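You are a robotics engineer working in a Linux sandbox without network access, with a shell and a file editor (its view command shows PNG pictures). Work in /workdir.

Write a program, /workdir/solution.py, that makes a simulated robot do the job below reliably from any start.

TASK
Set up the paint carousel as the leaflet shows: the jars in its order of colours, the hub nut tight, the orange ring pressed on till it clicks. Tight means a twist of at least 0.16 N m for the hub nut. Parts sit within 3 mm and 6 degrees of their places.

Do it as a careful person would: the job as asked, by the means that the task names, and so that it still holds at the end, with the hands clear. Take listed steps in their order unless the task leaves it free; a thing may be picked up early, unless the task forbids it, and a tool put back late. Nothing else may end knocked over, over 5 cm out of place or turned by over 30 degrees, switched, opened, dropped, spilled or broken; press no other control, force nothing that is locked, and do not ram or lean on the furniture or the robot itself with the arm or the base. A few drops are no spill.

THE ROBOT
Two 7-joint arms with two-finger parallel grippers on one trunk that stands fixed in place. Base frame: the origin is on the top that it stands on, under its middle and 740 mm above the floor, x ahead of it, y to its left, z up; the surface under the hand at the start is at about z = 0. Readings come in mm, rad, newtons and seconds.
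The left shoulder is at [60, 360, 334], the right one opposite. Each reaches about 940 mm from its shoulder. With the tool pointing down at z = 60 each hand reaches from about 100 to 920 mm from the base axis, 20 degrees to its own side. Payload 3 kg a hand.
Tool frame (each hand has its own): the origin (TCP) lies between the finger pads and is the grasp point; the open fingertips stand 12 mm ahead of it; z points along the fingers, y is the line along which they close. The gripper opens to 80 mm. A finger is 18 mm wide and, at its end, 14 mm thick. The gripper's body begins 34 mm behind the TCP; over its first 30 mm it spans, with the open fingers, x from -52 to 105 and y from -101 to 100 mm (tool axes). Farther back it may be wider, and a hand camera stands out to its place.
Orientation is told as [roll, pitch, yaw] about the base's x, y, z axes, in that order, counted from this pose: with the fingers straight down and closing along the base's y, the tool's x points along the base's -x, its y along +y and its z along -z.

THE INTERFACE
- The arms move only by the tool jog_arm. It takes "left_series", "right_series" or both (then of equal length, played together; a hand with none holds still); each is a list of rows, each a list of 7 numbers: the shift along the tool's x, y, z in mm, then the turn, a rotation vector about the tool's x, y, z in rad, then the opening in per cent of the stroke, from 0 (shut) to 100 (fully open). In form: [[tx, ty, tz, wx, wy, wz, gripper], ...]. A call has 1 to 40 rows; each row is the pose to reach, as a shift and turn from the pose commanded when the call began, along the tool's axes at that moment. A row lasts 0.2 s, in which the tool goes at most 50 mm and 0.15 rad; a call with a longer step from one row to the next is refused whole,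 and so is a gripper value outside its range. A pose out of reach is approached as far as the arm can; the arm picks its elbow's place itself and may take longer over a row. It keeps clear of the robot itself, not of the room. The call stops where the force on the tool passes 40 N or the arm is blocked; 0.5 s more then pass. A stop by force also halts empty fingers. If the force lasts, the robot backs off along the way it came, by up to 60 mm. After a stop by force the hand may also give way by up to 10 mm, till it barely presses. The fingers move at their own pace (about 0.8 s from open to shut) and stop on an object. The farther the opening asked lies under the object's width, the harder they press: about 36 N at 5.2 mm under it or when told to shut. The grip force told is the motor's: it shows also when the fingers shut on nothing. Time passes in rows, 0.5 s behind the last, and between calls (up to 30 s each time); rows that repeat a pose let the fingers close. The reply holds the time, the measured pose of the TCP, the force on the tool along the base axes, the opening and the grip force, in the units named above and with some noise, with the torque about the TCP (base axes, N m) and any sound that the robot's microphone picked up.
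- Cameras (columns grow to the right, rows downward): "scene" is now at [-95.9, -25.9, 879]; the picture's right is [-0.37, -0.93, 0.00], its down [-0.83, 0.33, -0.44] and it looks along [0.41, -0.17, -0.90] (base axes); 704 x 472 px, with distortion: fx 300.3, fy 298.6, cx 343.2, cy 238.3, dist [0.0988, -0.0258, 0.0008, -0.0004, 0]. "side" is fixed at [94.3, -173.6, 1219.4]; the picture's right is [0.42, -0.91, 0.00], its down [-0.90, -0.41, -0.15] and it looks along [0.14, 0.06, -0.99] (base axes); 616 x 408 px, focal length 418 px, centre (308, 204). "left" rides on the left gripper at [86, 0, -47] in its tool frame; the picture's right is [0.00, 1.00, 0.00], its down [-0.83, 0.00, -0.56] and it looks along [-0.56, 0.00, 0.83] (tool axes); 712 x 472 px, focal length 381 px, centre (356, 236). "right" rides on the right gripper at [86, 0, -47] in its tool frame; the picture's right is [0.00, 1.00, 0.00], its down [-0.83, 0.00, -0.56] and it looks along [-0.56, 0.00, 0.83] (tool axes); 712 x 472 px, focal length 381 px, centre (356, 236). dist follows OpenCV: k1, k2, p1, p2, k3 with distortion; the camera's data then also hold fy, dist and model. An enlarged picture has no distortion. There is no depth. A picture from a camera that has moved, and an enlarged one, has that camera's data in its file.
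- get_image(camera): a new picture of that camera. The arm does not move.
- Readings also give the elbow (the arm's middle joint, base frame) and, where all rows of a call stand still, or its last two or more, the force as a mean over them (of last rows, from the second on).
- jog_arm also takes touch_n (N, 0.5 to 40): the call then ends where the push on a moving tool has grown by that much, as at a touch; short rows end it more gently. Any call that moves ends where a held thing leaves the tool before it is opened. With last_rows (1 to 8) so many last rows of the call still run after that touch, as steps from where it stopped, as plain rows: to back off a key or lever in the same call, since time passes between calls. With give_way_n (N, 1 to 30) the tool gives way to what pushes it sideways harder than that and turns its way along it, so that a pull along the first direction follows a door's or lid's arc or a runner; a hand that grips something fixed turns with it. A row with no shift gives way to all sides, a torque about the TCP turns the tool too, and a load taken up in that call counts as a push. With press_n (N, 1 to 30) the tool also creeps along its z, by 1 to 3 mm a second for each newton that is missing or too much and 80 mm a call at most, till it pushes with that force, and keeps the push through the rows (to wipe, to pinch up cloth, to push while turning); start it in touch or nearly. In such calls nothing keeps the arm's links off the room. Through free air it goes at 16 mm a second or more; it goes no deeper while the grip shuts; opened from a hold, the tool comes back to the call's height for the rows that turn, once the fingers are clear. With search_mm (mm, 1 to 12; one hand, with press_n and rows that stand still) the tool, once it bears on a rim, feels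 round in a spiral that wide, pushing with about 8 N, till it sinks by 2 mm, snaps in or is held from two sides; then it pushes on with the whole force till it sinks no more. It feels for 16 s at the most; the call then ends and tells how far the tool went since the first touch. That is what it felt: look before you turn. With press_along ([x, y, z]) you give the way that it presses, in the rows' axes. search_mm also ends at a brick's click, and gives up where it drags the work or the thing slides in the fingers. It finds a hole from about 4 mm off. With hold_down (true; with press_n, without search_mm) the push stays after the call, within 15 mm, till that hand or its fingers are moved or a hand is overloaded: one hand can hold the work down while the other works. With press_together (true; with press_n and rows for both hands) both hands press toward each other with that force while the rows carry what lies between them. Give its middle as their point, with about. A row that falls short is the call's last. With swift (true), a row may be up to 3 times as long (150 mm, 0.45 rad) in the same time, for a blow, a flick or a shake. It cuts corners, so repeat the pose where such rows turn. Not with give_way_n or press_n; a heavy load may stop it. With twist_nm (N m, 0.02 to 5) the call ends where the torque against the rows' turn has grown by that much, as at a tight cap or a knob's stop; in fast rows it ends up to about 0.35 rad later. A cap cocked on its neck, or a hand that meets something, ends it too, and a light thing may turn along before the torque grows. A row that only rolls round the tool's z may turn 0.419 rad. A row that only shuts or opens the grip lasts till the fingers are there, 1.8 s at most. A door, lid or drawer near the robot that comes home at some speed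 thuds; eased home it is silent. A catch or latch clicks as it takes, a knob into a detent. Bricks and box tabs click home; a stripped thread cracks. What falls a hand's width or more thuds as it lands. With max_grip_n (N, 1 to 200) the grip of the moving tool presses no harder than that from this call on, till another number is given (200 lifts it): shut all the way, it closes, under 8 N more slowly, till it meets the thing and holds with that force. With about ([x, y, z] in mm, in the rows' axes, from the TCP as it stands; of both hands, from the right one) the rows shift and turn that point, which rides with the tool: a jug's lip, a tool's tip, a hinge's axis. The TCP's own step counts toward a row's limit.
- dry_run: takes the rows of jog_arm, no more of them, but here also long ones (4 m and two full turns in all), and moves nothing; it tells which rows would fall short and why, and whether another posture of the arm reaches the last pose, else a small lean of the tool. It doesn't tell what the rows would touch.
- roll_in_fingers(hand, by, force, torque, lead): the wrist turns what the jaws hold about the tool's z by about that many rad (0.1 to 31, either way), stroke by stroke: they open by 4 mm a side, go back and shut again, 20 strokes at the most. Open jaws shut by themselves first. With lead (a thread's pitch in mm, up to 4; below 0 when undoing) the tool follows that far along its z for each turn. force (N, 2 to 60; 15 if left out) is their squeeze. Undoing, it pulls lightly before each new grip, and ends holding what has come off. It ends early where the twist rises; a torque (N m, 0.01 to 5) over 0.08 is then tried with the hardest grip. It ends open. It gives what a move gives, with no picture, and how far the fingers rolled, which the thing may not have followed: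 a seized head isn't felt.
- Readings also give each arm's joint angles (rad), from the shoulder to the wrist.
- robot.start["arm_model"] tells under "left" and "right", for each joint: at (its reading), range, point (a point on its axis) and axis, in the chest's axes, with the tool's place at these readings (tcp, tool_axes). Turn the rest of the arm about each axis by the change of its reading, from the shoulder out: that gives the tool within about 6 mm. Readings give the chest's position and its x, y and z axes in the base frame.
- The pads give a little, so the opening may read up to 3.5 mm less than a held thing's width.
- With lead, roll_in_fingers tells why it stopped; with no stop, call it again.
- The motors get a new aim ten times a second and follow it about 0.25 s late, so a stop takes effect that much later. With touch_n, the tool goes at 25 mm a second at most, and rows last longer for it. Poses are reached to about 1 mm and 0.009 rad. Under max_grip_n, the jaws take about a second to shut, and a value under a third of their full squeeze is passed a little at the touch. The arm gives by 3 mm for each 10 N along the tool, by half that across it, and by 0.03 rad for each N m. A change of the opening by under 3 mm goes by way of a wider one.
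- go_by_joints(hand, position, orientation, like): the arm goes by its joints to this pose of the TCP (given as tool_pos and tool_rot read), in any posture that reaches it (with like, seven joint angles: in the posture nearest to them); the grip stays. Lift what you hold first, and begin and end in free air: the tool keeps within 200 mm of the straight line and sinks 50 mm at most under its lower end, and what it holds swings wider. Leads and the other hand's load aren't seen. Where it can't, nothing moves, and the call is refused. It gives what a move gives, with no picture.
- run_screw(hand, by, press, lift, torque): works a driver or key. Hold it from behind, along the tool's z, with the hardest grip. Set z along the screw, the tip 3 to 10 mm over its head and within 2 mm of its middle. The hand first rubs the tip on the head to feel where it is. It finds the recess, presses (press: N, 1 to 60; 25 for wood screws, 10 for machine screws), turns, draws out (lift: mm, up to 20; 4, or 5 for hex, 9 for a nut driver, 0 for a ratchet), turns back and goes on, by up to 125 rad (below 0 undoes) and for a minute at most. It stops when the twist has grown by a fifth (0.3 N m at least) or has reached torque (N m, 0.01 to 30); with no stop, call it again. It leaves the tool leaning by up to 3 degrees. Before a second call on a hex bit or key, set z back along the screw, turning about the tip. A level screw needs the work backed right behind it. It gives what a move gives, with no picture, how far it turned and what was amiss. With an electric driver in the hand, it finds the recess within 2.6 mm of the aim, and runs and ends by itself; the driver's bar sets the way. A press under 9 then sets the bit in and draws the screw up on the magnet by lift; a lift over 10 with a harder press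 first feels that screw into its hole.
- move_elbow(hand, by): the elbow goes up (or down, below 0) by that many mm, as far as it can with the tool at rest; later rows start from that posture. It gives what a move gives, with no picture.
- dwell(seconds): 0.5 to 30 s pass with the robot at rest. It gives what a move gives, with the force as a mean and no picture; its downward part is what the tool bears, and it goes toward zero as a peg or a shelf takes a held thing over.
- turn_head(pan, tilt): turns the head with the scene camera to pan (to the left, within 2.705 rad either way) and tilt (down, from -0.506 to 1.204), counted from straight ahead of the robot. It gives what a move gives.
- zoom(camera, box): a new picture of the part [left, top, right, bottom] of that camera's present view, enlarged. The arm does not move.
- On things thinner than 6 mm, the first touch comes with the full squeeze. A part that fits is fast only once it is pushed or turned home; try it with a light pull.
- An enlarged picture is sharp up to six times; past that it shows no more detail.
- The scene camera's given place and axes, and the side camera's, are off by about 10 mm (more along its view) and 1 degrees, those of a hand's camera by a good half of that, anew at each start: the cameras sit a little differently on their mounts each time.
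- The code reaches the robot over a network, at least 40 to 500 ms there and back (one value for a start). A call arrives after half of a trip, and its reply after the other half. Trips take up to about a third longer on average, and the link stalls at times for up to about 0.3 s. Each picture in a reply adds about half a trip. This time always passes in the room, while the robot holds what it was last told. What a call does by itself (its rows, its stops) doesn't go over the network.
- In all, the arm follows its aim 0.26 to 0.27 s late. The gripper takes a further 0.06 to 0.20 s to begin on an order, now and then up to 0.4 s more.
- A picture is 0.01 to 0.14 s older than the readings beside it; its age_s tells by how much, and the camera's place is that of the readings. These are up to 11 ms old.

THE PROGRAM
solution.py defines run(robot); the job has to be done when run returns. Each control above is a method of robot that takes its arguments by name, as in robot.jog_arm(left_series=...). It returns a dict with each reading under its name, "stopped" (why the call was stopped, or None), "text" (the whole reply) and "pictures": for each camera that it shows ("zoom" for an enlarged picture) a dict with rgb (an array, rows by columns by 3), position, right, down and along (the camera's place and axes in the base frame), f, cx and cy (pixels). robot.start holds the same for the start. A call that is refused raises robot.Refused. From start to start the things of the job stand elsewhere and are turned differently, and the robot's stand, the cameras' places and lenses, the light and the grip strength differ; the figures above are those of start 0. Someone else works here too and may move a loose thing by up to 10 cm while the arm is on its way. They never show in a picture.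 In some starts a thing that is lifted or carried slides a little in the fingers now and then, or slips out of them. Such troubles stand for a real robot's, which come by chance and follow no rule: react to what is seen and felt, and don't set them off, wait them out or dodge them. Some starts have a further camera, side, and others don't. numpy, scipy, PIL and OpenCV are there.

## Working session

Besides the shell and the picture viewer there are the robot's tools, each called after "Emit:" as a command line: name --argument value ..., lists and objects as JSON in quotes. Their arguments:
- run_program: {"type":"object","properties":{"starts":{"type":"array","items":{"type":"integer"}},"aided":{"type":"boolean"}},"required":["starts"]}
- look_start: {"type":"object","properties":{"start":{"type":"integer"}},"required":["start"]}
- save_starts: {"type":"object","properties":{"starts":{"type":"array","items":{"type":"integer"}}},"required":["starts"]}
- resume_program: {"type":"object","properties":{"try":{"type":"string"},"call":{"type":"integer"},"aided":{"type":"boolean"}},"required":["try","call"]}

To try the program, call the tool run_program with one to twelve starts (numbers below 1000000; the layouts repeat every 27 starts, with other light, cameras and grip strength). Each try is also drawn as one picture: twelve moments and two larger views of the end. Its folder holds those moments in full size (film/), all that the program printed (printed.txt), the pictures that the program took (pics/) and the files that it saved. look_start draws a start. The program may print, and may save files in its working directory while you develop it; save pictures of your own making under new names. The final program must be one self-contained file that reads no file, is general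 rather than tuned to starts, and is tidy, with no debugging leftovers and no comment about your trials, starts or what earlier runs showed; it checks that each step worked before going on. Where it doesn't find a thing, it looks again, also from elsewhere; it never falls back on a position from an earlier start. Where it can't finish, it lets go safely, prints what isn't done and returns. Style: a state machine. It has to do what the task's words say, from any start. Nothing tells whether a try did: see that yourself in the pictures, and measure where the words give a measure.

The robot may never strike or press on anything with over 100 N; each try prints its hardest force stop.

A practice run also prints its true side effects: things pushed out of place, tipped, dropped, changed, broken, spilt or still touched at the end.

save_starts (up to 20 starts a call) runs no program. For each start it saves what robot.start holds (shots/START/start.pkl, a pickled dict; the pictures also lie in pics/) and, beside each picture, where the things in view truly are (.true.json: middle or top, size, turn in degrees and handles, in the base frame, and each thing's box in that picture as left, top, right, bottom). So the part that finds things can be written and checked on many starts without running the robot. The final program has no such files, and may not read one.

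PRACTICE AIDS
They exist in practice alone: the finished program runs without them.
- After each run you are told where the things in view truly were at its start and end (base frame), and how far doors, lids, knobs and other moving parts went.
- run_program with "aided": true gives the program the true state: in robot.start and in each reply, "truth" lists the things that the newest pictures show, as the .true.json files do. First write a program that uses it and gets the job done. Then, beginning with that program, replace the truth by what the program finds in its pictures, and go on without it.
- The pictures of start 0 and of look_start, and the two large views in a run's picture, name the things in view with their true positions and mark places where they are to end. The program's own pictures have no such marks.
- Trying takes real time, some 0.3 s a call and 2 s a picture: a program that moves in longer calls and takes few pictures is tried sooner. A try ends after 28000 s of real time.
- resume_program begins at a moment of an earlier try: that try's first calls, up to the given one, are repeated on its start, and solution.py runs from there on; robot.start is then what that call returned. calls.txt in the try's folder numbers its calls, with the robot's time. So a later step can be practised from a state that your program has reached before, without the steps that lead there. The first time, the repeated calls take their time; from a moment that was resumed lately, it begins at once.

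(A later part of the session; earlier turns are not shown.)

```bash
cd /workdir && cat src/a_head.py src/b_geom.py src/c_kit.py
```

```text
"""Sets up the paint carousel as its leaflet shows.

Lengths are in mm, angles in rad, forces in N; poses are in the robot's base frame
unless said otherwise. The job is the state machine `Job` at the end of the file.
"""
import contextlib
import copy
import itertools
import re
from collections import Counter, namedtuple

import cv2
import numpy as np
from scipy.optimize import least_squares, linear_sum_assignment
from scipy.spatial.transform import Rotation


# ---------------------------------------------------------------- geometry

UP = np.array([0.0, 0.0, 1.0])
LEVEL = np.eye(3)
FINGERS_DOWN = np.diag([-1.0, 1.0, -1.0])


def wrap(angle, middle=0.0):
    return (angle - middle + np.pi) % (2 * np.pi) - np.pi + middle


def norm(v):
    return np.linalg.norm(v, axis=-1)


def unit(v):
    return v / np.maximum(norm(v), 1e-9)[..., None]


def heading(angle):
    """The level unit vector at that angle from the x axis."""
    return np.stack([np.cos(angle), np.sin(angle), np.zeros_like(angle)], -1)


def bearing_of(v):
    return np.arctan2(v[..., 1], v[..., 0])


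def turned(rotvec):
    return Rotation.from_rotvec(rotvec).as_matrix()


def rotvec_of(axes):
    return Rotation.from_matrix(axes).as_rotvec()


def spun(yaw):
    return turned(yaw * UP)


def tool_axes(roll, pitch, yaw):
    return Rotation.from_euler("xyz", [roll, pitch, yaw]).as_matrix() @ FINGERS_DOWN


def tool_angles(axes):
    return Rotation.from_matrix(axes @ FINGERS_DOWN).as_euler("xyz")


class Pose:
    """A place p and axes R (as columns); a * b is b taken in the frame of a."""

    def __init__(self, p, R=LEVEL):
        self.p, self.R = np.array(p, float), R

    def __mul__(self, other):
        return Pose(self.world(other.p), self.R @ other.R)

    def world(self, points):
        return np.asarray(points, float) @ self.R.T + self.p

    def local(self, points):
        return (np.asarray(points, float) - self.p) @ self.R

    def inverse(self):
        return Pose(-self.p @ self.R, self.R.T)

    def shifted(self, by):
        return Pose(self.p + by, self.R)

    def at_height(self, z):
        return Pose([self.p[0], self.p[1], z], self.R)

    @property
    def yaw(self):
        return bearing_of(self.R[:, 0])

    @property
    def lean(self):
        """The angle between its z axis and straight up."""
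        return np.arccos(np.clip(self.R[2, 2], -1, 1))


def circle(radius, z, centre=(0, 0), count=48):
    """Points and tangents of a level circle."""
    a = np.arange(count) * 2 * np.pi / count
    return radius * heading(a) + [centre[0], centre[1], z], heading(a + np.pi / 2)


def segment(a, b, count):
    """Points and tangents of a straight edge, without its ends."""
    a, b = np.asarray(a, float), np.asarray(b, float)
    along = np.linspace(0.1, 0.9, count)[:, None]
    return a + along * (b - a), np.tile(unit(b - a), (count, 1))


def joined(curves):
    return tuple(np.concatenate(column) for column in zip(*curves))


class Cylinder:
    """An upright round solid, less the cylinders `hollows`; its radius may grow to `top_radius`, its
    two ends be rounded by `fillets`. With `face` the edge between an end and the wall shows too."""

    def __init__(self, radius, z0, z1, centre=(0, 0), top_radius=None, fillets=(0, 0), face=False, hollows=()):
        self.radii, self.fillets, self.face, self.hollows = (radius, top_radius or radius), fillets, face, hollows
        self.centre = np.array([centre[0], centre[1], (z0 + z1) / 2])
        self.half = np.array([max(self.radii), max(self.radii), (z1 - z0) / 2])

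    def distance(self, points):
        d = points - self.centre
        across = np.hypot(d[..., 0], d[..., 1]) - self.half[0]
        along = np.abs(d[..., 2]) - self.half[2]
        outside = np.hypot(np.maximum(across, 0), np.maximum(along, 0))
        return outside + np.minimum(np.maximum(across, along), 0)

    def crossing(self, points, eye, margin):
        """The stretch of each line from a point (0) to the eye (1) that lies inside."""
        p, d = points - self.centre, eye - points + 1e-7
        a = d[:, 0] ** 2 + d[:, 1] ** 2
        b = (p[:, 0] * d[:, 0] + p[:, 1] * d[:, 1]) / a
        c = (p[:, 0] ** 2 + p[:, 1] ** 2 - (min(self.radii) + margin) ** 2) / a
        root = np.sqrt(np.maximum(b * b - c, 0))
        caps = (np.array([[-1], [1]]) * (self.half[2] + margin) - p[:, 2]) / d[:, 2]
        return np.maximum(np.maximum(-b - root, caps.min(0)), 0), np.minimum(np.minimum(-b + root, caps.max(0)), 1)

    def hides(self, points, eye):
        enter, leave = self.crossing(points, eye, -0.5 - 0.4 * max(self.fillets))
        hidden = enter < leave
        for hollow in self.hollows:
            into, out = hollow.crossing(points, eye, 0.5)
            hidden &= (enter < into) | (leave > out)
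        return hidden

    def rims(self):
        levels = zip(self.radii, self.centre[2] + self.half[2] * np.array([-1, 1]))
        return [circle(radius, z, self.centre, int(10 + radius)) for radius, z in levels]

    def contour(self, eye):
        """Points and tangents of the outline that is seen from `eye`."""
        e, half, curves = eye - self.centre, self.half[2], []
        for radius, fillet, side in zip(self.radii, self.fillets, (-1, 1)):
            points, tangents = circle(radius - fillet, side * (half - fillet), count=int(24 + radius))
            outward = unit(points * [1, 1, 0]) + side * UP
            normals = unit(np.cross(tangents, e - points))
            normals *= np.sign((normals * outward).sum(1))[:, None]
            wall_seen = ((e - points)[:, :2] * points[:, :2]).sum(1) > 0
            rim = wall_seen != (side * e[2] > half)
            curves.append(((points + fillet * normals)[rim], tangents[rim]))
            if self.face and side * e[2] > half:
                curves.append(((points + 0.7 * fillet * outward)[~rim] * [0.99, 0.99, 1], tangents[~rim]))
        if norm(e[:2]) > 1.5 * self.half[0]:
            spread = np.arccos(self.half[0] / norm(e[:2]))
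            for side in heading(bearing_of(e) + np.array([-spread, spread])):
                ends = self.radii[0] * side - half * UP, self.radii[1] * side + half * UP
                curves.append(segment(*ends, int(2 + half / 2)))
        points, tangents = joined(curves)
        return joined([(points + self.centre, tangents)] + [rim for hollow in self.hollows for rim in hollow.rims()])

    def skin(self):
        return joined(self.rims())[0][::2]


class Box:
    """A solid box from corner `low` to corner `high`, its top edges rounded by `fillet`.
    With `face` all edges of its top show."""

    def __init__(self, low, high, fillet=0.0, face=False):
        self.centre = (np.array(low, float) + high) / 2
        self.half = np.abs(np.array(high, float) - low) / 2
        self.fillet, self.face = fillet, face

    def distance(self, points):
        d = np.abs(points - self.centre) - self.half
        return norm(np.maximum(d, 0)) + np.minimum(d.max(-1), 0)

    def hides(self, points, eye):
        half = self.half - 0.5 - 0.4 * self.fillet
        walls = (np.array([-half, half])[:, None] - (points - self.centre)) / (eye - points + 1e-7)
        return np.maximum(walls.min(0).max(1), 0) < np.minimum(walls.max(0).min(1), 1)

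    def contour(self, eye):
        """Points and tangents of the outline that is seen from `eye`."""
        e, curves = eye - self.centre, [(np.zeros((0, 3)), np.zeros((0, 3)))]
        for (i, j), si, sj in itertools.product(((0, 1), (0, 2), (1, 2)), (-1, 1), (-1, 1)):
            seen = si * e[i] > self.half[i], sj * e[j] > self.half[j]
            outline = seen[0] != seen[1]
            if not (outline or self.face and j == 2 and all(seen)):
                continue
            k, outward = 3 - i - j, si * LEVEL[i] + sj * LEVEL[j]
            middle, arm = outward * self.half, LEVEL[k] * self.half[k]
            points, tangents = segment(middle - arm, middle + arm, int(2 + 2.5 * self.half[k] ** 0.5))
            if not outline:
                points -= 0.3 * self.fillet * outward
            elif outward[2] >= 0:
                normals = unit(np.cross(tangents, e - points))
                points += self.fillet * (normals * np.sign(normals @ outward)[:, None] - outward)
            curves.append((points, tangents))
        points, tangents = joined(curves)
        return points + self.centre, tangents

    def skin(self, step=14.0):
        lines = [np.linspace(-h, h, min(int(2 * h / step) + 2, 18)) for h in self.half]
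        grid = np.stack(np.meshgrid(*lines), -1).reshape(-1, 3)
        return grid[(np.abs(grid) > self.half - 1e-6).any(1)] + self.centre


class Shape:
    """Solids, and the marks (holes, dots, rims) on their upper faces."""

    def __init__(self, solids, marks=(), bulk=None):
        self.solids, self.marks, self.bulk = solids, list(marks), bulk or solids
        self.skin = np.concatenate([solid.skin() for solid in self.bulk])
        self.height = self.skin[:, 2].max()
        self.radius = norm(self.skin[:, :2]).max()

    def distance(self, points):
        return np.min([solid.distance(points) for solid in self.bulk], 0)

    def hides(self, points, eye):
        return np.any([solid.hides(points, eye) for solid in self.solids], 0)

    def edges(self, eye):
        marks = [mark for mark in self.marks if eye[2] > mark[0][0, 2] + 10]
        points, tangents = joined([solid.contour(eye) for solid in self.solids] + marks)
        seen = ~self.hides(points, eye)
        return points[seen], tangents[seen]


def resting(shape, spot, axes):
    """The pose with these axes in which a shape touches the table, its middle over that spot."""
    return Pose(spot - shape.height / 2 * axes[:, 2], axes).at_height(-(shape.skin @ axes[2]).min())


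class Body:
    """A shape at a pose."""

    def __init__(self, shape, pose):
        self.shape, self.pose = shape, pose

    def distance(self, points):
        return self.shape.distance(self.pose.local(points))

    def hides(self, points, eye):
        return self.shape.hides(self.pose.local(points), self.pose.local(eye))

    def skin(self):
        return self.pose.world(self.shape.skin)

    @property
    def middle(self):
        return self.pose.world(self.shape.height / 2 * UP)


# ---------------------------------------------------------------- the kit
# The base's frame: origin under the shaft, x away from its front, y to its left.
# The turntable's frame: x toward the red dot.

JARS = ("red", "orange", "yellow", "green", "teal", "blue", "purple", "pink",
        "brown", "black", "grey", "white")  # anticlockwise from the red dot
STEPS = ("bearing", "turntable", "nut") + JARS + ("sponge", "cup", "scrubber", "ring")

SOCKETS = 88.0 * heading(np.arange(12) * np.pi / 6) + 5 * UP
DOTS = 54.6 * heading(np.arange(4) * np.pi / 2) + 5 * UP
DOT_COLOURS = JARS[::3]
CUP_HOLDER, SPONGE_HOLDER = np.array([-35.0, -175.0, 5.0]), np.array([40.0, -175.0, 5.0])

HOLDERS = [Cylinder(30.5, 5.6, 21, CUP_HOLDER), Box((17, -205, 5.6), (63, -145, 13.6))]
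BASE = Shape([Box((-74.2, -214, 0), (74.2, 74, 5.6)), Box((-54.8, -54.8, 5.6), (54.8, 54.8, 44.8), 3.2),
              *HOLDERS, Cylinder(12.2, 44.8, 49.6), Cylinder(4, 49.6, 100)])
FLOORS = (0.0, 5.6, 44.8, 62.0)  # the heights of the table, the plate, the block and the mounted turntable
TURNTABLE = Shape(
    [Cylinder(113, 0, 5), Cylinder(20, 5, 32)],
    [circle(r, 16, socket, 12) for socket in SOCKETS for r in (17.6, 21.1)]
    + [circle(8.2, 5, dot, 12) for dot in DOTS],
    bulk=[Cylinder(113, 0, 16), Cylinder(20, 0, 32)])
JAR = Shape([Cylinder(17, 0, 30, fillets=(2, 0), face=True), Cylinder(18, 30, 42, fillets=(0, 1.5), face=True)],
            bulk=[Cylinder(17, 0, 42, top_radius=18)])
SHAPES = dict(
    dict.fromkeys(JARS, JAR),
    turntable=TURNTABLE,
    bearing=Shape([Cylinder(24, 0, 12, face=True, hollows=[Cylinder(13, 0, 12)])]),
    nut=Shape([Cylinder(10, 0, 5.5, face=True, hollows=[Cylinder(5, 0, 4)]),
               Cylinder(16, 5.5, 18, face=True, hollows=[Cylinder(5, 7, 18)])]),
    sponge=Shape([Box((-25, -18, 0), (25, 18, 26), 2.0, face=True)]),
    cup=Shape([Cylinder(24.8, 0, 56, top_radius=26.7, fillets=(2, 0),
                        hollows=[Cylinder(22.6, 4, 56, top_radius=23.7)])],
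              bulk=[Cylinder(25.5, 0, 56, top_radius=26.7)]),
    scrubber=Shape([Cylinder(19.6, 0, 6), Cylinder(6, 6, 48, fillets=(0, 1.2), face=True)],
                   bulk=[Cylinder(19.6, 0, 12), Cylinder(6, 0, 48)]),
    ring=Shape([Cylinder(30, 0, 14, face=True, hollows=[Cylinder(27, 0, 10), Cylinder(16, 10, 14)])]))
TWO_FACED = ("bearing", "sponge")  # the same either way up
UPRIGHT, HEAD_DOWN = 0.12, 2.2  # a part's lean under the one, over the other

# Where the parts end, in the base's frame.
PLACES = dict(bearing=Pose(45 * UP), turntable=Pose(57 * UP, spun(np.pi)), nut=Pose(89 * UP),
              sponge=Pose(SPONGE_HOLDER, spun(np.pi / 2)), cup=Pose(CUP_HOLDER),
              scrubber=Pose(CUP_HOLDER + 4 * UP), ring=Pose(CUP_HOLDER + 46 * UP))

# How a part is held: the tool's height over its foot, its width there, the squeeze,
# the opening on the way to it, the opening that lets it go and the part's axis along which it closes.
Grip = namedtuple("Grip", "height width force wide loose axis", defaults=[1])
GRIPS = dict(bearing=Grip(17, 47.5, 25, 72, 62), turntable=Grip(22, 39.8, 200, 64, 54),
             nut=Grip(18, 31, 25, 56, 46), jar=Grip(34, 34.6, 20, 60, 48),
             sponge=Grip(25, 35.6, 10, 60, 48), cup=Grip(46, 52.4, 18, 76, 66),
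             scrubber=Grip(46, 11.2, 30, 36, 26), ring=Grip(14.5, 59, 30, 80, 74))
SPONGE_LENGTHWISE = Grip(25, 49.6, 10, 74, 62, axis=0)

# The hand cannot follow these parts all the way down; it lets them go that much over their places.
DROPS = dict(bearing=6.0, scrubber=19.0)
LIKENESS = dict(turntable=1, sponge=2)  # in how many turns a part fits its place; round ones in any
FASTENERS = ("nut", "ring")
THREAD_PITCH = 1.5
TIGHT = 0.3  # N m; well over the 0.16 that is asked, as the reading is noisy

# The two cards stand on their lower edge (y along it) and lean back.
CARDS = ((418, 305, 0.56), (243, 243, 0.51))  # width, height, lean
BEHIND_CARDS = Shape([Box((165, -1000, 0), (300, 1000, 600))])  # where a wall may stand

# The tones of the upper faces (see `View`).
NEUTRAL = np.float32([-0.11, 0.24])
TONES = dict(
    red=(-1.08, 1.0, 0.17), orange=(-0.4, 0.54, -0.54), yellow=(0.12, 0.04, -0.82), green=(-0.31, -0.72, -0.32),
    teal=(-0.26, -0.96, 0.29), blue=(-0.7, -0.51, 0.85), purple=(-0.77, 0.23, 0.87), pink=(-0.25, 0.38, 0.43),
    brown=(-0.76, 0.22, -0.07), black=(-1.03, -0.11, 0.25), grey=(-0.23, -0.12, 0.25), white=(0.29, -0.11, 0.22),
    bearing=(0.0, -0.11, 0.22), nut=(-0.6, 0.17, -0.89), sponge=(0.1, 0.0, -0.53), cup=(-0.9, -0.85, 0.32),
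    scrubber=(-1.15, 0.24, 1.0), ring=(-0.36, 0.48, -0.55))
METAL = ("bearing", "nut")


def tone_gap(tones, name, shade=0.2):
    """How unlike a part these tones are; up to about 3 is alike. A gleam may wash a colour out."""
    light, chroma = TONES[name][0], np.float32(TONES[name][1:]) - NEUTRAL
    strength, hue = norm(chroma), unit(chroma + np.float32(1e-6))
    off = tones[..., 1:] - NEUTRAL - chroma
    return np.sqrt(((tones[..., 0] - light) / (0.5 if name in METAL else shade)) ** 2
                   + (off @ hue / (0.05 + 0.2 * strength)) ** 2
                   + (off @ (hue[::-1] * np.float32([1, -1])) / (0.05 + 0.07 * strength)) ** 2)
```

```bash
cd /workdir && cat src/h_job.py | sed -n 1,330p
```

```text
# ---------------------------------------------------------------- the job

# Where the cameras look over the table from: side, the camera's place, the tool's pitch and yaw.
SURVEY = [("left", (400, 380, 480), 0.35, 0), ("left", (200, 170, 480), 0.6, 0),
          ("right", (200, -170, 480), 0.6, 0), ("right", (400, -250, 480), 0.35, 0)]
CORNERS = [("left", (330, 600, 420), 0.6, 0.9), ("left", (480, 200, 420), 0.5, -1.5),
           ("right", (480, -200, 420), 0.5, 1.5), ("right", (330, -600, 420), 0.6, -0.9)]
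PATIENCE = 14  # troubles with one part before the job is given up
MOST_STEPS = 900


class GiveUp(Exception):
    """The job cannot be finished."""


class Job:
    """The state machine: each state is a method that returns the next one."""

    def __init__(self, robot):
        self.arms = [Arm(robot, side) for side in ("left", "right")]
        self.arm, self.room, self.views = None, Room(), []
        self.name, self.grip, self.aside, self.move = None, None, False, None
        self.held, self.held_as_seen, self.goal = None, None, None
        self.fastened = set()  # parts that were felt to get tight or heard to click
        self.troubles, self.asides, self.hemmed_in, self.centrings = Counter(), Counter(), {}, 0

    def run(self):
        state = self.wake
        for _ in range(MOST_STEPS):
            try:
                state = state()
            except Trouble as trouble:
                print(f"{self.name or 'setting out'}: {trouble}")
                self.troubles[self.name] += 1
                state = self.recover if self.troubles[self.name] <= PATIENCE else None
            except GiveUp as reason:
                print(reason)
                state = None
            if not state:
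                break
        self.finish()

    # -- moving about and looking

    def use(self, arm):
        """Makes this the arm at work; the other one goes to its rest."""
        if self.arm not in (None, arm):
            self.park()
        self.arm = arm

    def park(self):
        arm = self.arm
        if offset(arm.pose, arm.rest)[0] < 20 or self.travel(arm.rest):
            return
        for shift in (120 * UP, 120 * LEVEL[0], 120 * unit(arm.rest.p - arm.pose.p)):
            if self.travel(arm.pose.shifted(shift)) and self.travel(arm.rest):
                return
        raise Trouble(f"the {arm.side} arm has no way to its rest")

    def rise(self):
        """Takes the hand up to the travel height by the clearest way that the arm can go."""
        arm, bodies = self.arm, self.room.bodies(but=[self.name])
        if arm.pose.p[2] > TRAVEL_HEIGHT - 10:
            return
        backs = (-arm.pose.R[:, 2], UP) if arm.pose.p[2] < HOVER else (0 * UP,)
        ways = [[hover, top] for back in backs for top, hover, _ in ladders(arm, arm.pose, back)]
        gaps = [clearance(way, hand_points(arm.aim), bodies, 8.0) for way in ways]
        for gap, way in sorted(zip(gaps, ways), key=lambda option: -option[0]):
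            if arm.can_follow(way):
                return arm.go(way) if gap > 3 else arm.go(way, touch_n=8)

    def travel(self, pose):
        """Takes the empty hand to a pose at the travel height or over it, if there is a way.
        The arm itself keeps clear of the robot."""
        self.rise()
        arm, things = self.arm, self.room.things()
        points = hand_points(arm.aim)
        here, there = clearance([arm.pose], points, things), clearance([pose], points, things)
        for stops in routes(arm, arm.pose, pose):
            path = arm.swing([arm.pose] + stops)
            if there > 5 and clearance([arm.pose] + path, points, things) >= min(here, there, 12) - 3:
                if all(arm.jump(stop) for stop in stops):
                    return True
                path = arm.swing([arm.pose] + stops)
                if arm.can_follow(path):
                    arm.go(path)
                    return True
        return False

    def look_from(self, pose):
        if not (self.arm.can_reach(pose) and self.travel(pose)):
            return []
        if self.arm.aim < Arm.STROKE:
            self.arm.open(Arm.STROKE)
        return [self.arm.look()]

    def look_round(self, stations):
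        views = []
        for side, place, pitch, yaw in stations:
            self.use(next(arm for arm in self.arms if arm.side == side))
            views += self.look_from(camera_pose(np.array(place), 0, yaw, pitch))
        return views

    def look_at(self, point, distance, count, pitch=0.35, span=None):
        """Pictures of a point from different sides, if need be from farther off and lower down;
        with `span`, enlarged ones."""
        views, screens = [], [body for body in self.room.bodies() if body.distance(point) > 12]
        for stand in ((distance, pitch), (distance + 80, -0.3)):
            poses = [camera_pose(point, stand[0], yaw, stand[1]) for yaw in np.arange(12) * np.pi / 6]
            poses = [pose for pose in poses if not any(b.hides(point[None], pose.world(CAMERA_PLACE)) for b in screens)]
            for arm in sorted(self.arms, key=lambda arm: reach_cost(arm, point) + (arm is not self.arm)):
                for _, pose in rated(arm, poses, hand_points(Arm.STROKE), self.room.bodies()):
                    if len(views) < count and all(offset(pose, view.tool)[1] > 1.3 - 0.6 * (stand[1] < 0) for view in views):
                        self.use(arm)
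                        views += [arm.enlarge(view, point, span) if span else view for view in self.look_from(pose)]
        return views

    def close_views(self, point):
        return self.look_at(point, 255, 3, pitch=0.0, span=SHAPES[self.name].radius + 36)

    def ever_wider_looks(self, point):
        if point is not None:
            yield self.look_at(point, 330, 2)
            yield self.look_round(SURVEY)
        for station in CORNERS:
            yield self.look_round([station])
        if point is None:
            yield self.look_round(SURVEY)

    def near(self, point, but=()):
        return [body for body in self.room.bodies(but) if body.distance(point) < 200]

    def identify(self, views):
        """Brings the loose parts' poses up to date with what these views show."""
        room = self.room
        if "turntable" not in room.parts:
            pose = find_turntable(views, room.fixed())
            room.parts.update({"turntable": pose} if pose else {})
        loose = [name for name in room.waiting()
                 if name != "turntable" and (name not in room.parts or room.parts[name].lean < UPRIGHT)]
        known = room.bodies(but=loose)
        names = [name for name in loose if name not in room.parts
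                 or tone_at(views, room.parts[name].world(face_points(name)), known) is not None]
        if names:
            room.parts.update(named(sightings(views, names, known), names, room.parts))
        print("   parts", {n: p.p[:2].round().tolist() for n, p in room.parts.items() if n in names})  # dev

    def look_closely(self, spot):
        """The part's pose from enlarged pictures of that spot, whichever way up it is; or None."""
        views = self.close_views(spot)
        fit = examine(views, self.name, spot, self.near(spot, but=[self.name]), 2) if views else None
        return fit.pose if fit and fit.quality > 0.45 else None

    def spots_of_part(self, views):
        """Where these views show something like the part, the likeliest first."""
        room, name = self.room, self.name
        if name in room.parts:
            yield room.body(name).middle
        known = room.bodies(but=[name])
        masks = known, [body for body in known if body.shape not in (BASE, TURNTABLE)]
        spots = [spot for masked in masks for spot in coloured_spots(views, name, known, masked)]
        spots += round_spots(views, name, known) if name != "sponge" else []
        fits = [examine(views, name, spot, self.near(spot, but=[name]), 1) for spot in distinct(spots)]
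        fits = sorted((fit for fit in fits if fit.quality > 0.2), key=lambda fit: -fit.quality)
        yield from distinct([Body(SHAPES[name], fit.pose).middle for fit in fits])[:3]

    def find_small_part(self, views):
        self.identify(views)
        closer = map(self.look_closely, self.spots_of_part(views))
        return next(filter(None, closer), self.room.parts.get(self.name))

    def recognise(self, views, name, pose):
        """The pose of a part that should be at `pose`, or None if the views don't show it there."""
        blockers = self.near(pose.p, but=[name])
        fit = fit_pose(views, SHAPES[name], pose, level_freedoms(name, pose), (6, 4, 2, 1.5), blockers)
        has_face = name != "turntable" and pose.lean < UPRIGHT
        tone = tone_at(views, fit.pose.world(face_points(name)), blockers) if has_face else None
        print("   recognise", name, fit.pose.p, fit.pose.p - pose.p, "%.3f q %.2f n %d" % (offset(fit.pose, pose)[1], *fit[1:]), tone, tone is not None and tone_gap(tone, name))  # dev
        return fit.pose if fit.quality > 0.35 and (tone is None or tone_gap(tone, name) < 5) else None

    def is_in_place(self, views, name):
        place = self.room.place_of(name)
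        seen = self.recognise(views, name, place)
        return bool(seen) and offset(seen, place)[0] < (3.5 if name in JARS else 2.8)

    def has_got_into_place(self, views):
        middle = Body(SHAPES[self.name], self.room.place_of(self.name)).middle
        return self.is_in_place(views, self.name) and self.is_in_place(self.close_views(middle), self.name)

    def is_on_its_place(self):
        """Whether the part stands in its place or just over it, mounted or not."""
        pose, place = self.room.parts[self.name], self.room.place_of(self.name)
        return norm((pose.p - place.p)[:2]) < 5 and abs(pose.p[2] - place.p[2]) < 14 and pose.lean < 2 * UPRIGHT

    def check_carousel(self, views, blockers=()):
        """Measures how the mounted turntable is turned; it has some play on its shaft."""
        room = self.room
        blockers = [*blockers, *(room.body(name) for name in room.mounted & {"nut"})]
        fit = fit_pose(views, room.carousel(), room.parts["turntable"], SLIDE_AND_SPIN, (8, 5, 3, 2, 1.5), blockers)
        print("   carousel %.2f deg q %.2f n %d" % (np.degrees(wrap(fit.pose.yaw - self.room.place_of("turntable").yaw)), *fit[1:]))  # dev
        place = room.place_of("turntable")
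        if fit.quality < 0.25 or offset(fit.pose, place)[0] > 3:
            raise Trouble("the turntable is not seen in its place")
        room.turn_carousel(Pose((fit.pose.p + place.p) / 2, fit.pose.R))

    def fit_in_fingers(self, view, pose, freedoms=None, reaches=(5, 3, 2, 1, 1)):
        """Fits the held part; the pads leave it free to shift along them and to turn between them."""
        freedoms = freedoms or ((0, 2, 4, 5) if self.name == "turntable" else (0, 2, 4))
        return fit_pose([view], SHAPES[self.name], pose, freedoms, reaches, about=view.tool)

    def slide_in_fingers(self, view):
        """How the part has moved in the tool's frame since it was last seen there; None if it has not."""
        before = view.tool * self.held_as_seen
        stayed = self.fit_in_fingers(view, before, (2,), (1,))
        starts = [before.shifted(-drop * UP) for drop in (0, 7)]
        sunk = [self.fit_in_fingers(view, start, (2,)) for start in starts]
        tipped = [self.fit_in_fingers(view, start) for start in starts]
        print("   slid", *["%.2f" % f.quality for f in [stayed, *sunk, *tipped]])  # dev
        options = [(stayed.quality + 0.22, stayed), *((fit.quality + 0.08, fit) for fit in sunk),
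                   *((fit.quality, fit) for fit in tipped)]
        best = max(options, key=lambda option: option[0])[1]
        if best.quality < 0.25 or not self.is_holding():
            raise Trouble("it is not seen between the fingers")
        if best is not stayed: print("   SLIDE", view.tool.local(best.pose.p) - self.held_as_seen.p, offset(best.pose, before)[1])  # dev
        return None if best is stayed else view.tool.inverse() * best.pose * self.held_as_seen.inverse()

    def is_holding(self):
        return self.held is not None and self.arm.aim == 0 and -4.5 < self.arm.opening - self.grip.width < 3

    def is_over_goal(self):
        return self.goal is not None and norm((self.arm.pose.p - self.put().p)[:2]) < 20

    def is_stuck(self):
        """Tries to draw the held part up from its goal."""
        return self.is_over_goal() and self.arm.follow([self.put().shifted(HOVER * UP)], touch_n=12)

    def put(self):
        return self.goal * self.held.inverse()

    # -- states: getting to know the table

    def wake(self):
        for arm in self.arms:
            arm.go([arm.pose.at_height(arm.rest.p[2])])
        for arm in sorted(self.arms, key=lambda arm: -arm.sign * arm.pose.p[1]):
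            self.use(arm)
        return self.survey

    def survey(self):
        self.views = self.look_round(SURVEY)
        self.room.base = find_base(self.views) or find_base(self.views + self.look_round(CORNERS))
        if not self.room.base:
            raise Trouble("the carousel's base is not seen")
        self.room.cards = find_cards(self.views, self.room.fixed())
        return self.calibrate

    def calibrate(self):
        """Learns how each camera sits on its hand, and where exactly the base is."""
        fits = []
        for arm in sorted(self.arms, key=lambda arm: arm is not self.arm):
            self.use(arm)
            radius, azimuth = arm.polar(self.room.base * Pose([0, -55, 0]))[:2]
            views = [view for view in self.views if view.lens is arm.lens]
            for wrist, z in ((1.4, 220), (-0.2, 185), (-1.8, 220)):
                views += self.look_from(arm.from_polar([max(radius, 350), azimuth, z, 0, 0.25, arm.sign * wrist]))
            fits.append(fit_mount(views, arm.lens, self.room.base, ROBOT))
            print("  ", arm.side, len(views), fits[-1].pose.p, fits[-1].pose.yaw, fits[-1][1:], arm.lens.mount.p, 1000 * rotvec_of(arm.lens.mount.R))  # dev
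        a, b = (fit.pose for fit in fits)
        if min(fit.quality for fit in fits) < 0.4 or offset(a, b)[0] > 3:
            raise Trouble("the two cameras disagree about the base")
        self.room.base = Pose((a.p + b.p) / 2, spun(a.yaw + wrap(b.yaw - a.yaw) / 2))
        return self.locate

    def locate(self):
        self.room.cards = []
        self.room.cards = find_cards(self.views, self.room.fixed())
        self.identify(self.views)
        self.room.top = TableTop(self.views, [self.room.body(name) for name in self.room.parts])
        return self.choose

    def search(self):
        """Looks for a part that is not where it was thought to be: near by, then everywhere."""
        room, name = self.room, self.name
        last = room.body(name).middle if name in room.parts else None
        room.parts.pop(name, None)
        for views in filter(None, self.ever_wider_looks(last)):
            if name == room.waiting()[0] and self.has_got_into_place(views):
                room.parts[name] = room.place_of(name)
                if name in self.fastened or name not in FASTENERS:
                    room.mounted.add(name)
                return self.choose
            pose = find_fallen_turntable(views) if name == "turntable" else self.find_small_part(views)
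            if pose:
                room.parts[name] = pose
                return self.choose
        raise GiveUp(f"{name}: it is not to be seen anywhere")

    # -- states: moving one part

    def choose(self):
        """The next step of the leaflet; what the turntable would cover is set aside before that one."""
        room = self.room
        waiting = room.waiting()
        if not waiting:
            return self.inspect
        unseen = [name for name in waiting if name not in room.parts]
        if unseen:
            self.name = unseen[0]
            return self.search
        covered = (name for name in waiting[1:]
                   if waiting[0] == "turntable" and self.asides[name] < 4 and room.will_be_covered(name, self.arms))
        self.name = next(covered, waiting[0])
        self.aside, self.hemmed_in = False, {}
        is_ready = room.parts[self.name].lean < UPRIGHT or self.name == "turntable" or self.is_on_its_place()
        return self.plan if self.name == waiting[0] and is_ready else self.set_aside

    def spots_for(self, arm, room):
        return room.free_spots(self.name, arm, self.arms, self.hemmed_in.values())

    def offers(self, room):
        """(planner, its grasps) for the part in that room, the easiest first."""
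        pose = room.parts[self.name]
        grips = grips_of(self.name, pose) if self.aside else [GRIPS[kind_of(self.name)]]
        tilts = TILTS[::-1] if pose.lean > 1 else TILTS if self.aside or self.name == "turntable" else TILTS[:1]
        spots = {arm: self.spots_for(arm, room) if self.aside else None for arm in self.arms}
        for some in filter(None, (grips[:len(grips) // 2], grips[len(grips) // 2:])):
            planners = [Planner(arm, room, self.name, grip, spots[arm]) for arm in self.arms for grip in some]
            for tilt in tilts:
                offers = [(planner, picks) for planner in planners if (picks := planner.picks(tilt))]
```

```bash
cd /workdir && cat src/h_job.py | sed -n 330,602p
```

```text
                offers = [(planner, picks) for planner in planners if (picks := planner.picks(tilt))]
                print("   offers", tilt, "aside" * self.aside, [(p.arm.side, p.grip.wide, len(k), round(k[0][0], 1)) for p, k in offers])  # dev
                yield from sorted(offers, key=lambda offer: offer[1][0][0] + (offer[0].arm is not self.arm))

    def plan(self):
        """Finds an arm and a grasp. A part that cannot go straight to its place is set aside first."""
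        for planner, picks in self.offers(self.room):
            self.use(planner.arm)
            self.grip, self.move = planner.grip, planner.search(picks, self.travel)
            if self.move:
                return self.approach
        if self.name in self.room.mounted:
            raise GiveUp(f"{self.name}: no arm can turn it to the middle of its play")
        return self.make_room if self.aside or self.room.is_crowded(self.name) else self.set_aside

    def set_aside(self):
        self.aside = True
        self.asides[self.name] += 1
        self.room.shunned.append(self.room.parts[self.name].at_height(0).p)
        if self.asides[self.name] > PATIENCE:
            raise GiveUp(f"{self.name}: no arm can take it to its place")
        return self.plan

    def make_room(self):
        """Turns to a neighbour that keeps the hand from the part, or from its place."""
        room = self.room
        self.hemmed_in[self.name] = (room.parts[self.name] if self.aside else room.place_of(self.name)).at_height(0).p
        neighbours = room.loose_near(self.hemmed_in[self.name], but=self.hemmed_in)
        for count, neighbour in enumerate(neighbours, 1):
            cleared = room.lacking(neighbours[:count])
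            if any(self.offers(cleared)) if self.aside else not cleared.is_crowded(self.name):
                self.name = neighbour
                return self.set_aside
        raise Trouble("no arm can get at it")

    def approach(self):
        """Comes down to over the part and looks whether it is still there."""
        _, hover, _ = self.move.ladder
        self.arm.aim = self.grip.wide
        self.arm.go([hover])
        believed = self.room.parts[self.name]
        seen = self.recognise([self.arm.look()], self.name, believed)
        if not seen:
            raise Trouble("it is no longer where it was")
        self.room.parts[self.name] = seen
        if offset(seen, believed)[0] > 6:
            return self.plan
        self.move.ladder[2] = seen * believed.inverse() * self.move.ladder[2]
        return self.grasp

    def grasp(self):
        arm, pick, self.goal = self.arm, self.move.ladder[2], None
        if arm.lower(pick, -pick.R[:, 2]) > 2.5:
            raise Trouble("the fingers met something on their way down")
        arm.shut(self.grip.force)
        self.held = held_in(arm.pose, self.room.parts[self.name])
        if not self.is_holding():
            raise Trouble("the fingers did not close on it")
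        if not self.aside and self.is_on_its_place():
            self.goal, self.held_as_seen = Pose(self.move.goal.p, spun((arm.pose * self.held).yaw)), None
            return self.centre if self.name in self.room.mounted else self.mounting()
        view = arm.look()
        fit = self.fit_in_fingers(view, view.tool * self.held, reaches=(3, 2, 1, 1))
        print("   held", self.held.p, "seen", view.tool.local(fit.pose.p), fit[1:])  # dev
        if fit.quality < 0.25:
            raise Trouble("it is not seen between the fingers")
        self.held_as_seen, self.goal = view.tool.inverse() * fit.pose, self.move.goal
        return self.carry

    def carry(self):
        top, hover, _ = self.move.ladder
        self.arm.go([hover], step=20.0)
        self.arm.go([top] + self.move.route, step=30.0)
        return self.align

    def align(self):
        """Over the goal: looks how the part lies in the fingers and, for a jar, where its socket is."""
        view = self.arm.look()
        slide, put = self.slide_in_fingers(view), self.put()
        if slide:
            self.held, self.held_as_seen = slide * self.held, slide * self.held_as_seen
        if self.aside:
            if slide:
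                part = Body(SHAPES[self.name], put * self.held)
                self.goal = resting(part.shape, part.middle, part.pose.R)
            return self.set_down
        if self.name in JARS:
            self.check_carousel([view], [Body(JAR, view.tool * self.held)])
            self.goal = Pose(self.room.place_of(self.name).p, self.goal.R)
        return self.mounting()

    def mounting(self):
        return {"nut": self.thread, "ring": self.snap_on}.get(self.name, self.seat)

    def set_down(self):
        if self.arm.lower(self.put().shifted(-1.5 * UP)) > 8:
            self.room.shunned.append(self.goal.at_height(0).p)
            raise Trouble("it met something on its way down to the table")
        return self.release

    def seat(self):
        """Lowers the part into its place; if it binds, pushes, and then feels round for the way in."""
        arm, put = self.arm, self.put()
        arm.lower(put)
        for force, options in ((8, {}), (10, {"search_mm": 5})):
            if arm.pose.p[2] - put.p[2] > 1.5 and self.name not in DROPS:
                arm.press(force, **options)
        print("   seat", arm.pose.p - put.p)  # dev
        if arm.pose.p[2] - put.p[2] > 3.5:
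            raise Trouble("it does not go into its place")
        return self.release

    def regrip(self, force):
        """Lets go of the nut, turns the wrist back and takes hold again."""
        arm = self.arm
        arm.open(self.grip.loose)
        arm.twist(min(arm.free_turn - 5.0, 0), step=0.4)
        arm.go([Pose([*self.goal.p[:2], arm.pose.p[2]], tool_axes(0, 0, tool_angles(arm.pose.R)[2]))])
        arm.shut(force)
        if not self.is_holding():
            raise Trouble("the fingers did not close on it")

    def thread(self):
        """Sets the nut on the stud and runs it down until it bears."""
        arm = self.arm
        if arm.lower(self.put().shifted(4 * UP)) > 6:
            arm.press(8, search_mm=3)
        if arm.pose.p[2] - self.put().p[2] > 11:
            raise Trouble("it does not meet the stud as it should")
        arm.twist(min(1.5, arm.free_turn - 0.2), step=0.15, press_n=3)
        for _ in range(12):
            if arm.twist(min(4.6, arm.free_turn - 0.2), THREAD_PITCH, twist_nm=0.1):
                return self.tighten
            self.regrip(self.grip.force)
        raise Trouble("it does not come to bear")

    def tighten(self):
        arm = self.arm
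        arm.shut(200)
        for _ in range(30):
            if arm.free_turn < 0.3:
                self.regrip(200)
            arm.twist(0.06)
            if arm.read("moment")[2] >= TIGHT:
                self.fastened.add("nut")
                return self.release
        raise Trouble("it does not get tight")

    def snap_on(self):
        """Presses the ring onto the cup until it clicks; from on top if the grip is not enough."""
        arm, put = self.arm, self.put()
        arm.sounds.clear()
        if arm.lower(put) > 6:
            arm.press(8, search_mm=3)
        if arm.pose.p[2] - put.p[2] > 6:
            raise Trouble("it does not sit on the cup's rim")
        for force in (15, 20):
            if not arm.sounds:
                arm.press(force)
        if not arm.sounds:
            arm.open(self.grip.loose)
            arm.go([put.shifted(25 * UP)])
            arm.open(34)
            arm.lower(put.shifted(8 * UP))
            arm.press(30)
            arm.go([put.shifted(25 * UP)])
        if not arm.sounds:
            raise Trouble("it does not click")
        self.fastened.add("ring")
        return self.release

    def release(self):
        arm, room = self.arm, self.room
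        was_upright = room.parts[self.name].lean < UPRIGHT
        arm.open(self.grip.loose)
        room.parts[self.name], self.held = self.goal if self.aside else room.place_of(self.name), None
        arm.go([arm.pose.shifted(HOVER * UP)], step=15.0)
        if self.aside:
            return self.verify_aside if was_upright else self.search
        return self.verify

    def verify_aside(self):
        seen = self.recognise([self.arm.look()], self.name, self.room.parts[self.name])
        if not seen:
            raise Trouble("it is not seen where it was set down")
        self.room.parts[self.name] = seen
        return self.choose

    def verify(self):
        room, name, views = self.room, self.name, [self.arm.look()]
        if name in (*JARS, "turntable"):
            self.check_carousel(views, [room.body(name)] if name in JARS else [])
        if name != "turntable":
            room.parts[name] = room.place_of(name)
            if not self.is_in_place(views, name):
                raise Trouble("it is not seen in its place")
        if name in FASTENERS and name not in self.fastened:
            raise Trouble("it is in its place, but not fast")
        room.mounted.add(name)
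        return self.choose

    # -- states: after a trouble, and at the end

    def recover(self):
        arm, room = self.arm, self.room
        if not room.parts:
            return self.survey
        if self.is_holding():
            if self.name in room.mounted or self.is_stuck():
                return self.release
            again = self.is_over_goal() and not self.aside and self.troubles[self.name] % 2
            return self.align if again and self.held_as_seen else self.put_back
        if self.held and self.name not in room.mounted:  # it fell somewhere on the last stretch
            way = (room.parts[self.name].p - arm.pose.p) * [1, 1, 0]
            room.parts[self.name] = Pose(arm.pose.at_height(0).p + way * min(0.5, 80 / (norm(way) + 1)))
        self.held = None
        arm.open(max(arm.aim, self.grip.wide) if self.grip else Arm.STROKE)
        return self.choose if self.name in room.mounted else self.search

    def put_back(self):
        """Takes the part in the hand to a free spot, or to where it was, to be picked up anew."""
        self.rise()
        self.aside = True
        planner = Planner(self.arm, self.room, self.name, self.grip, self.spots_for(self.arm, self.room))
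        former = self.room.parts[self.name] * self.held.inverse()
        found = (planner.route_for([], self.held, planner.puts(self.arm.pose, self.held))
                 or planner.route_for([], self.held, [(0, former)]))
        if not found:
            raise Trouble("there is no way to set it down")
        route, self.goal = found
        self.arm.go(route, step=30.0)
        return self.set_down

    def inspect(self):
        """Looks over the finished carousel."""
        room = self.room
        views = self.look_at(room.base.world([0, -60, 80]), 270, 2)
        self.check_carousel(views)
        for name in ("nut", *JARS, "sponge", "ring"):
            if not self.is_in_place(views, name):
                self.name = name
                room.mounted.discard(name)
                raise Trouble("it is no longer seen in its place")
        if offset(room.parts["turntable"], room.place_of("turntable"))[1] > 0.02 and self.centrings < 4:
            self.name, self.aside = "turntable", False
            self.centrings += 1
            return self.plan
        return None

    def centre(self):
        """Turns the mounted turntable to the middle of its play."""
        self.goal = self.room.place_of("turntable")
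        self.arm.twist(wrap(self.room.parts["turntable"].yaw - self.goal.yaw), step=0.03)
        return self.release

    def finish(self):
        """Puts down what is still in the hand, takes the hands clear and tells how the job stands."""
        with contextlib.suppress(Trouble):
            if self.is_holding() and not self.is_stuck():
                self.put_back()
                self.set_down()
        with contextlib.suppress(Trouble):
            if self.is_holding():
                self.arm.follow([self.arm.pose.at_height(self.grip.height)], touch_n=4)
                self.arm.open(self.grip.loose)
        with contextlib.suppress(Trouble):
            self.park()
        waiting = self.room.waiting()
        print("Not done: " + ", ".join(waiting) if waiting else "All parts are in their places.")


def run(robot):
    Job(robot).run()
```

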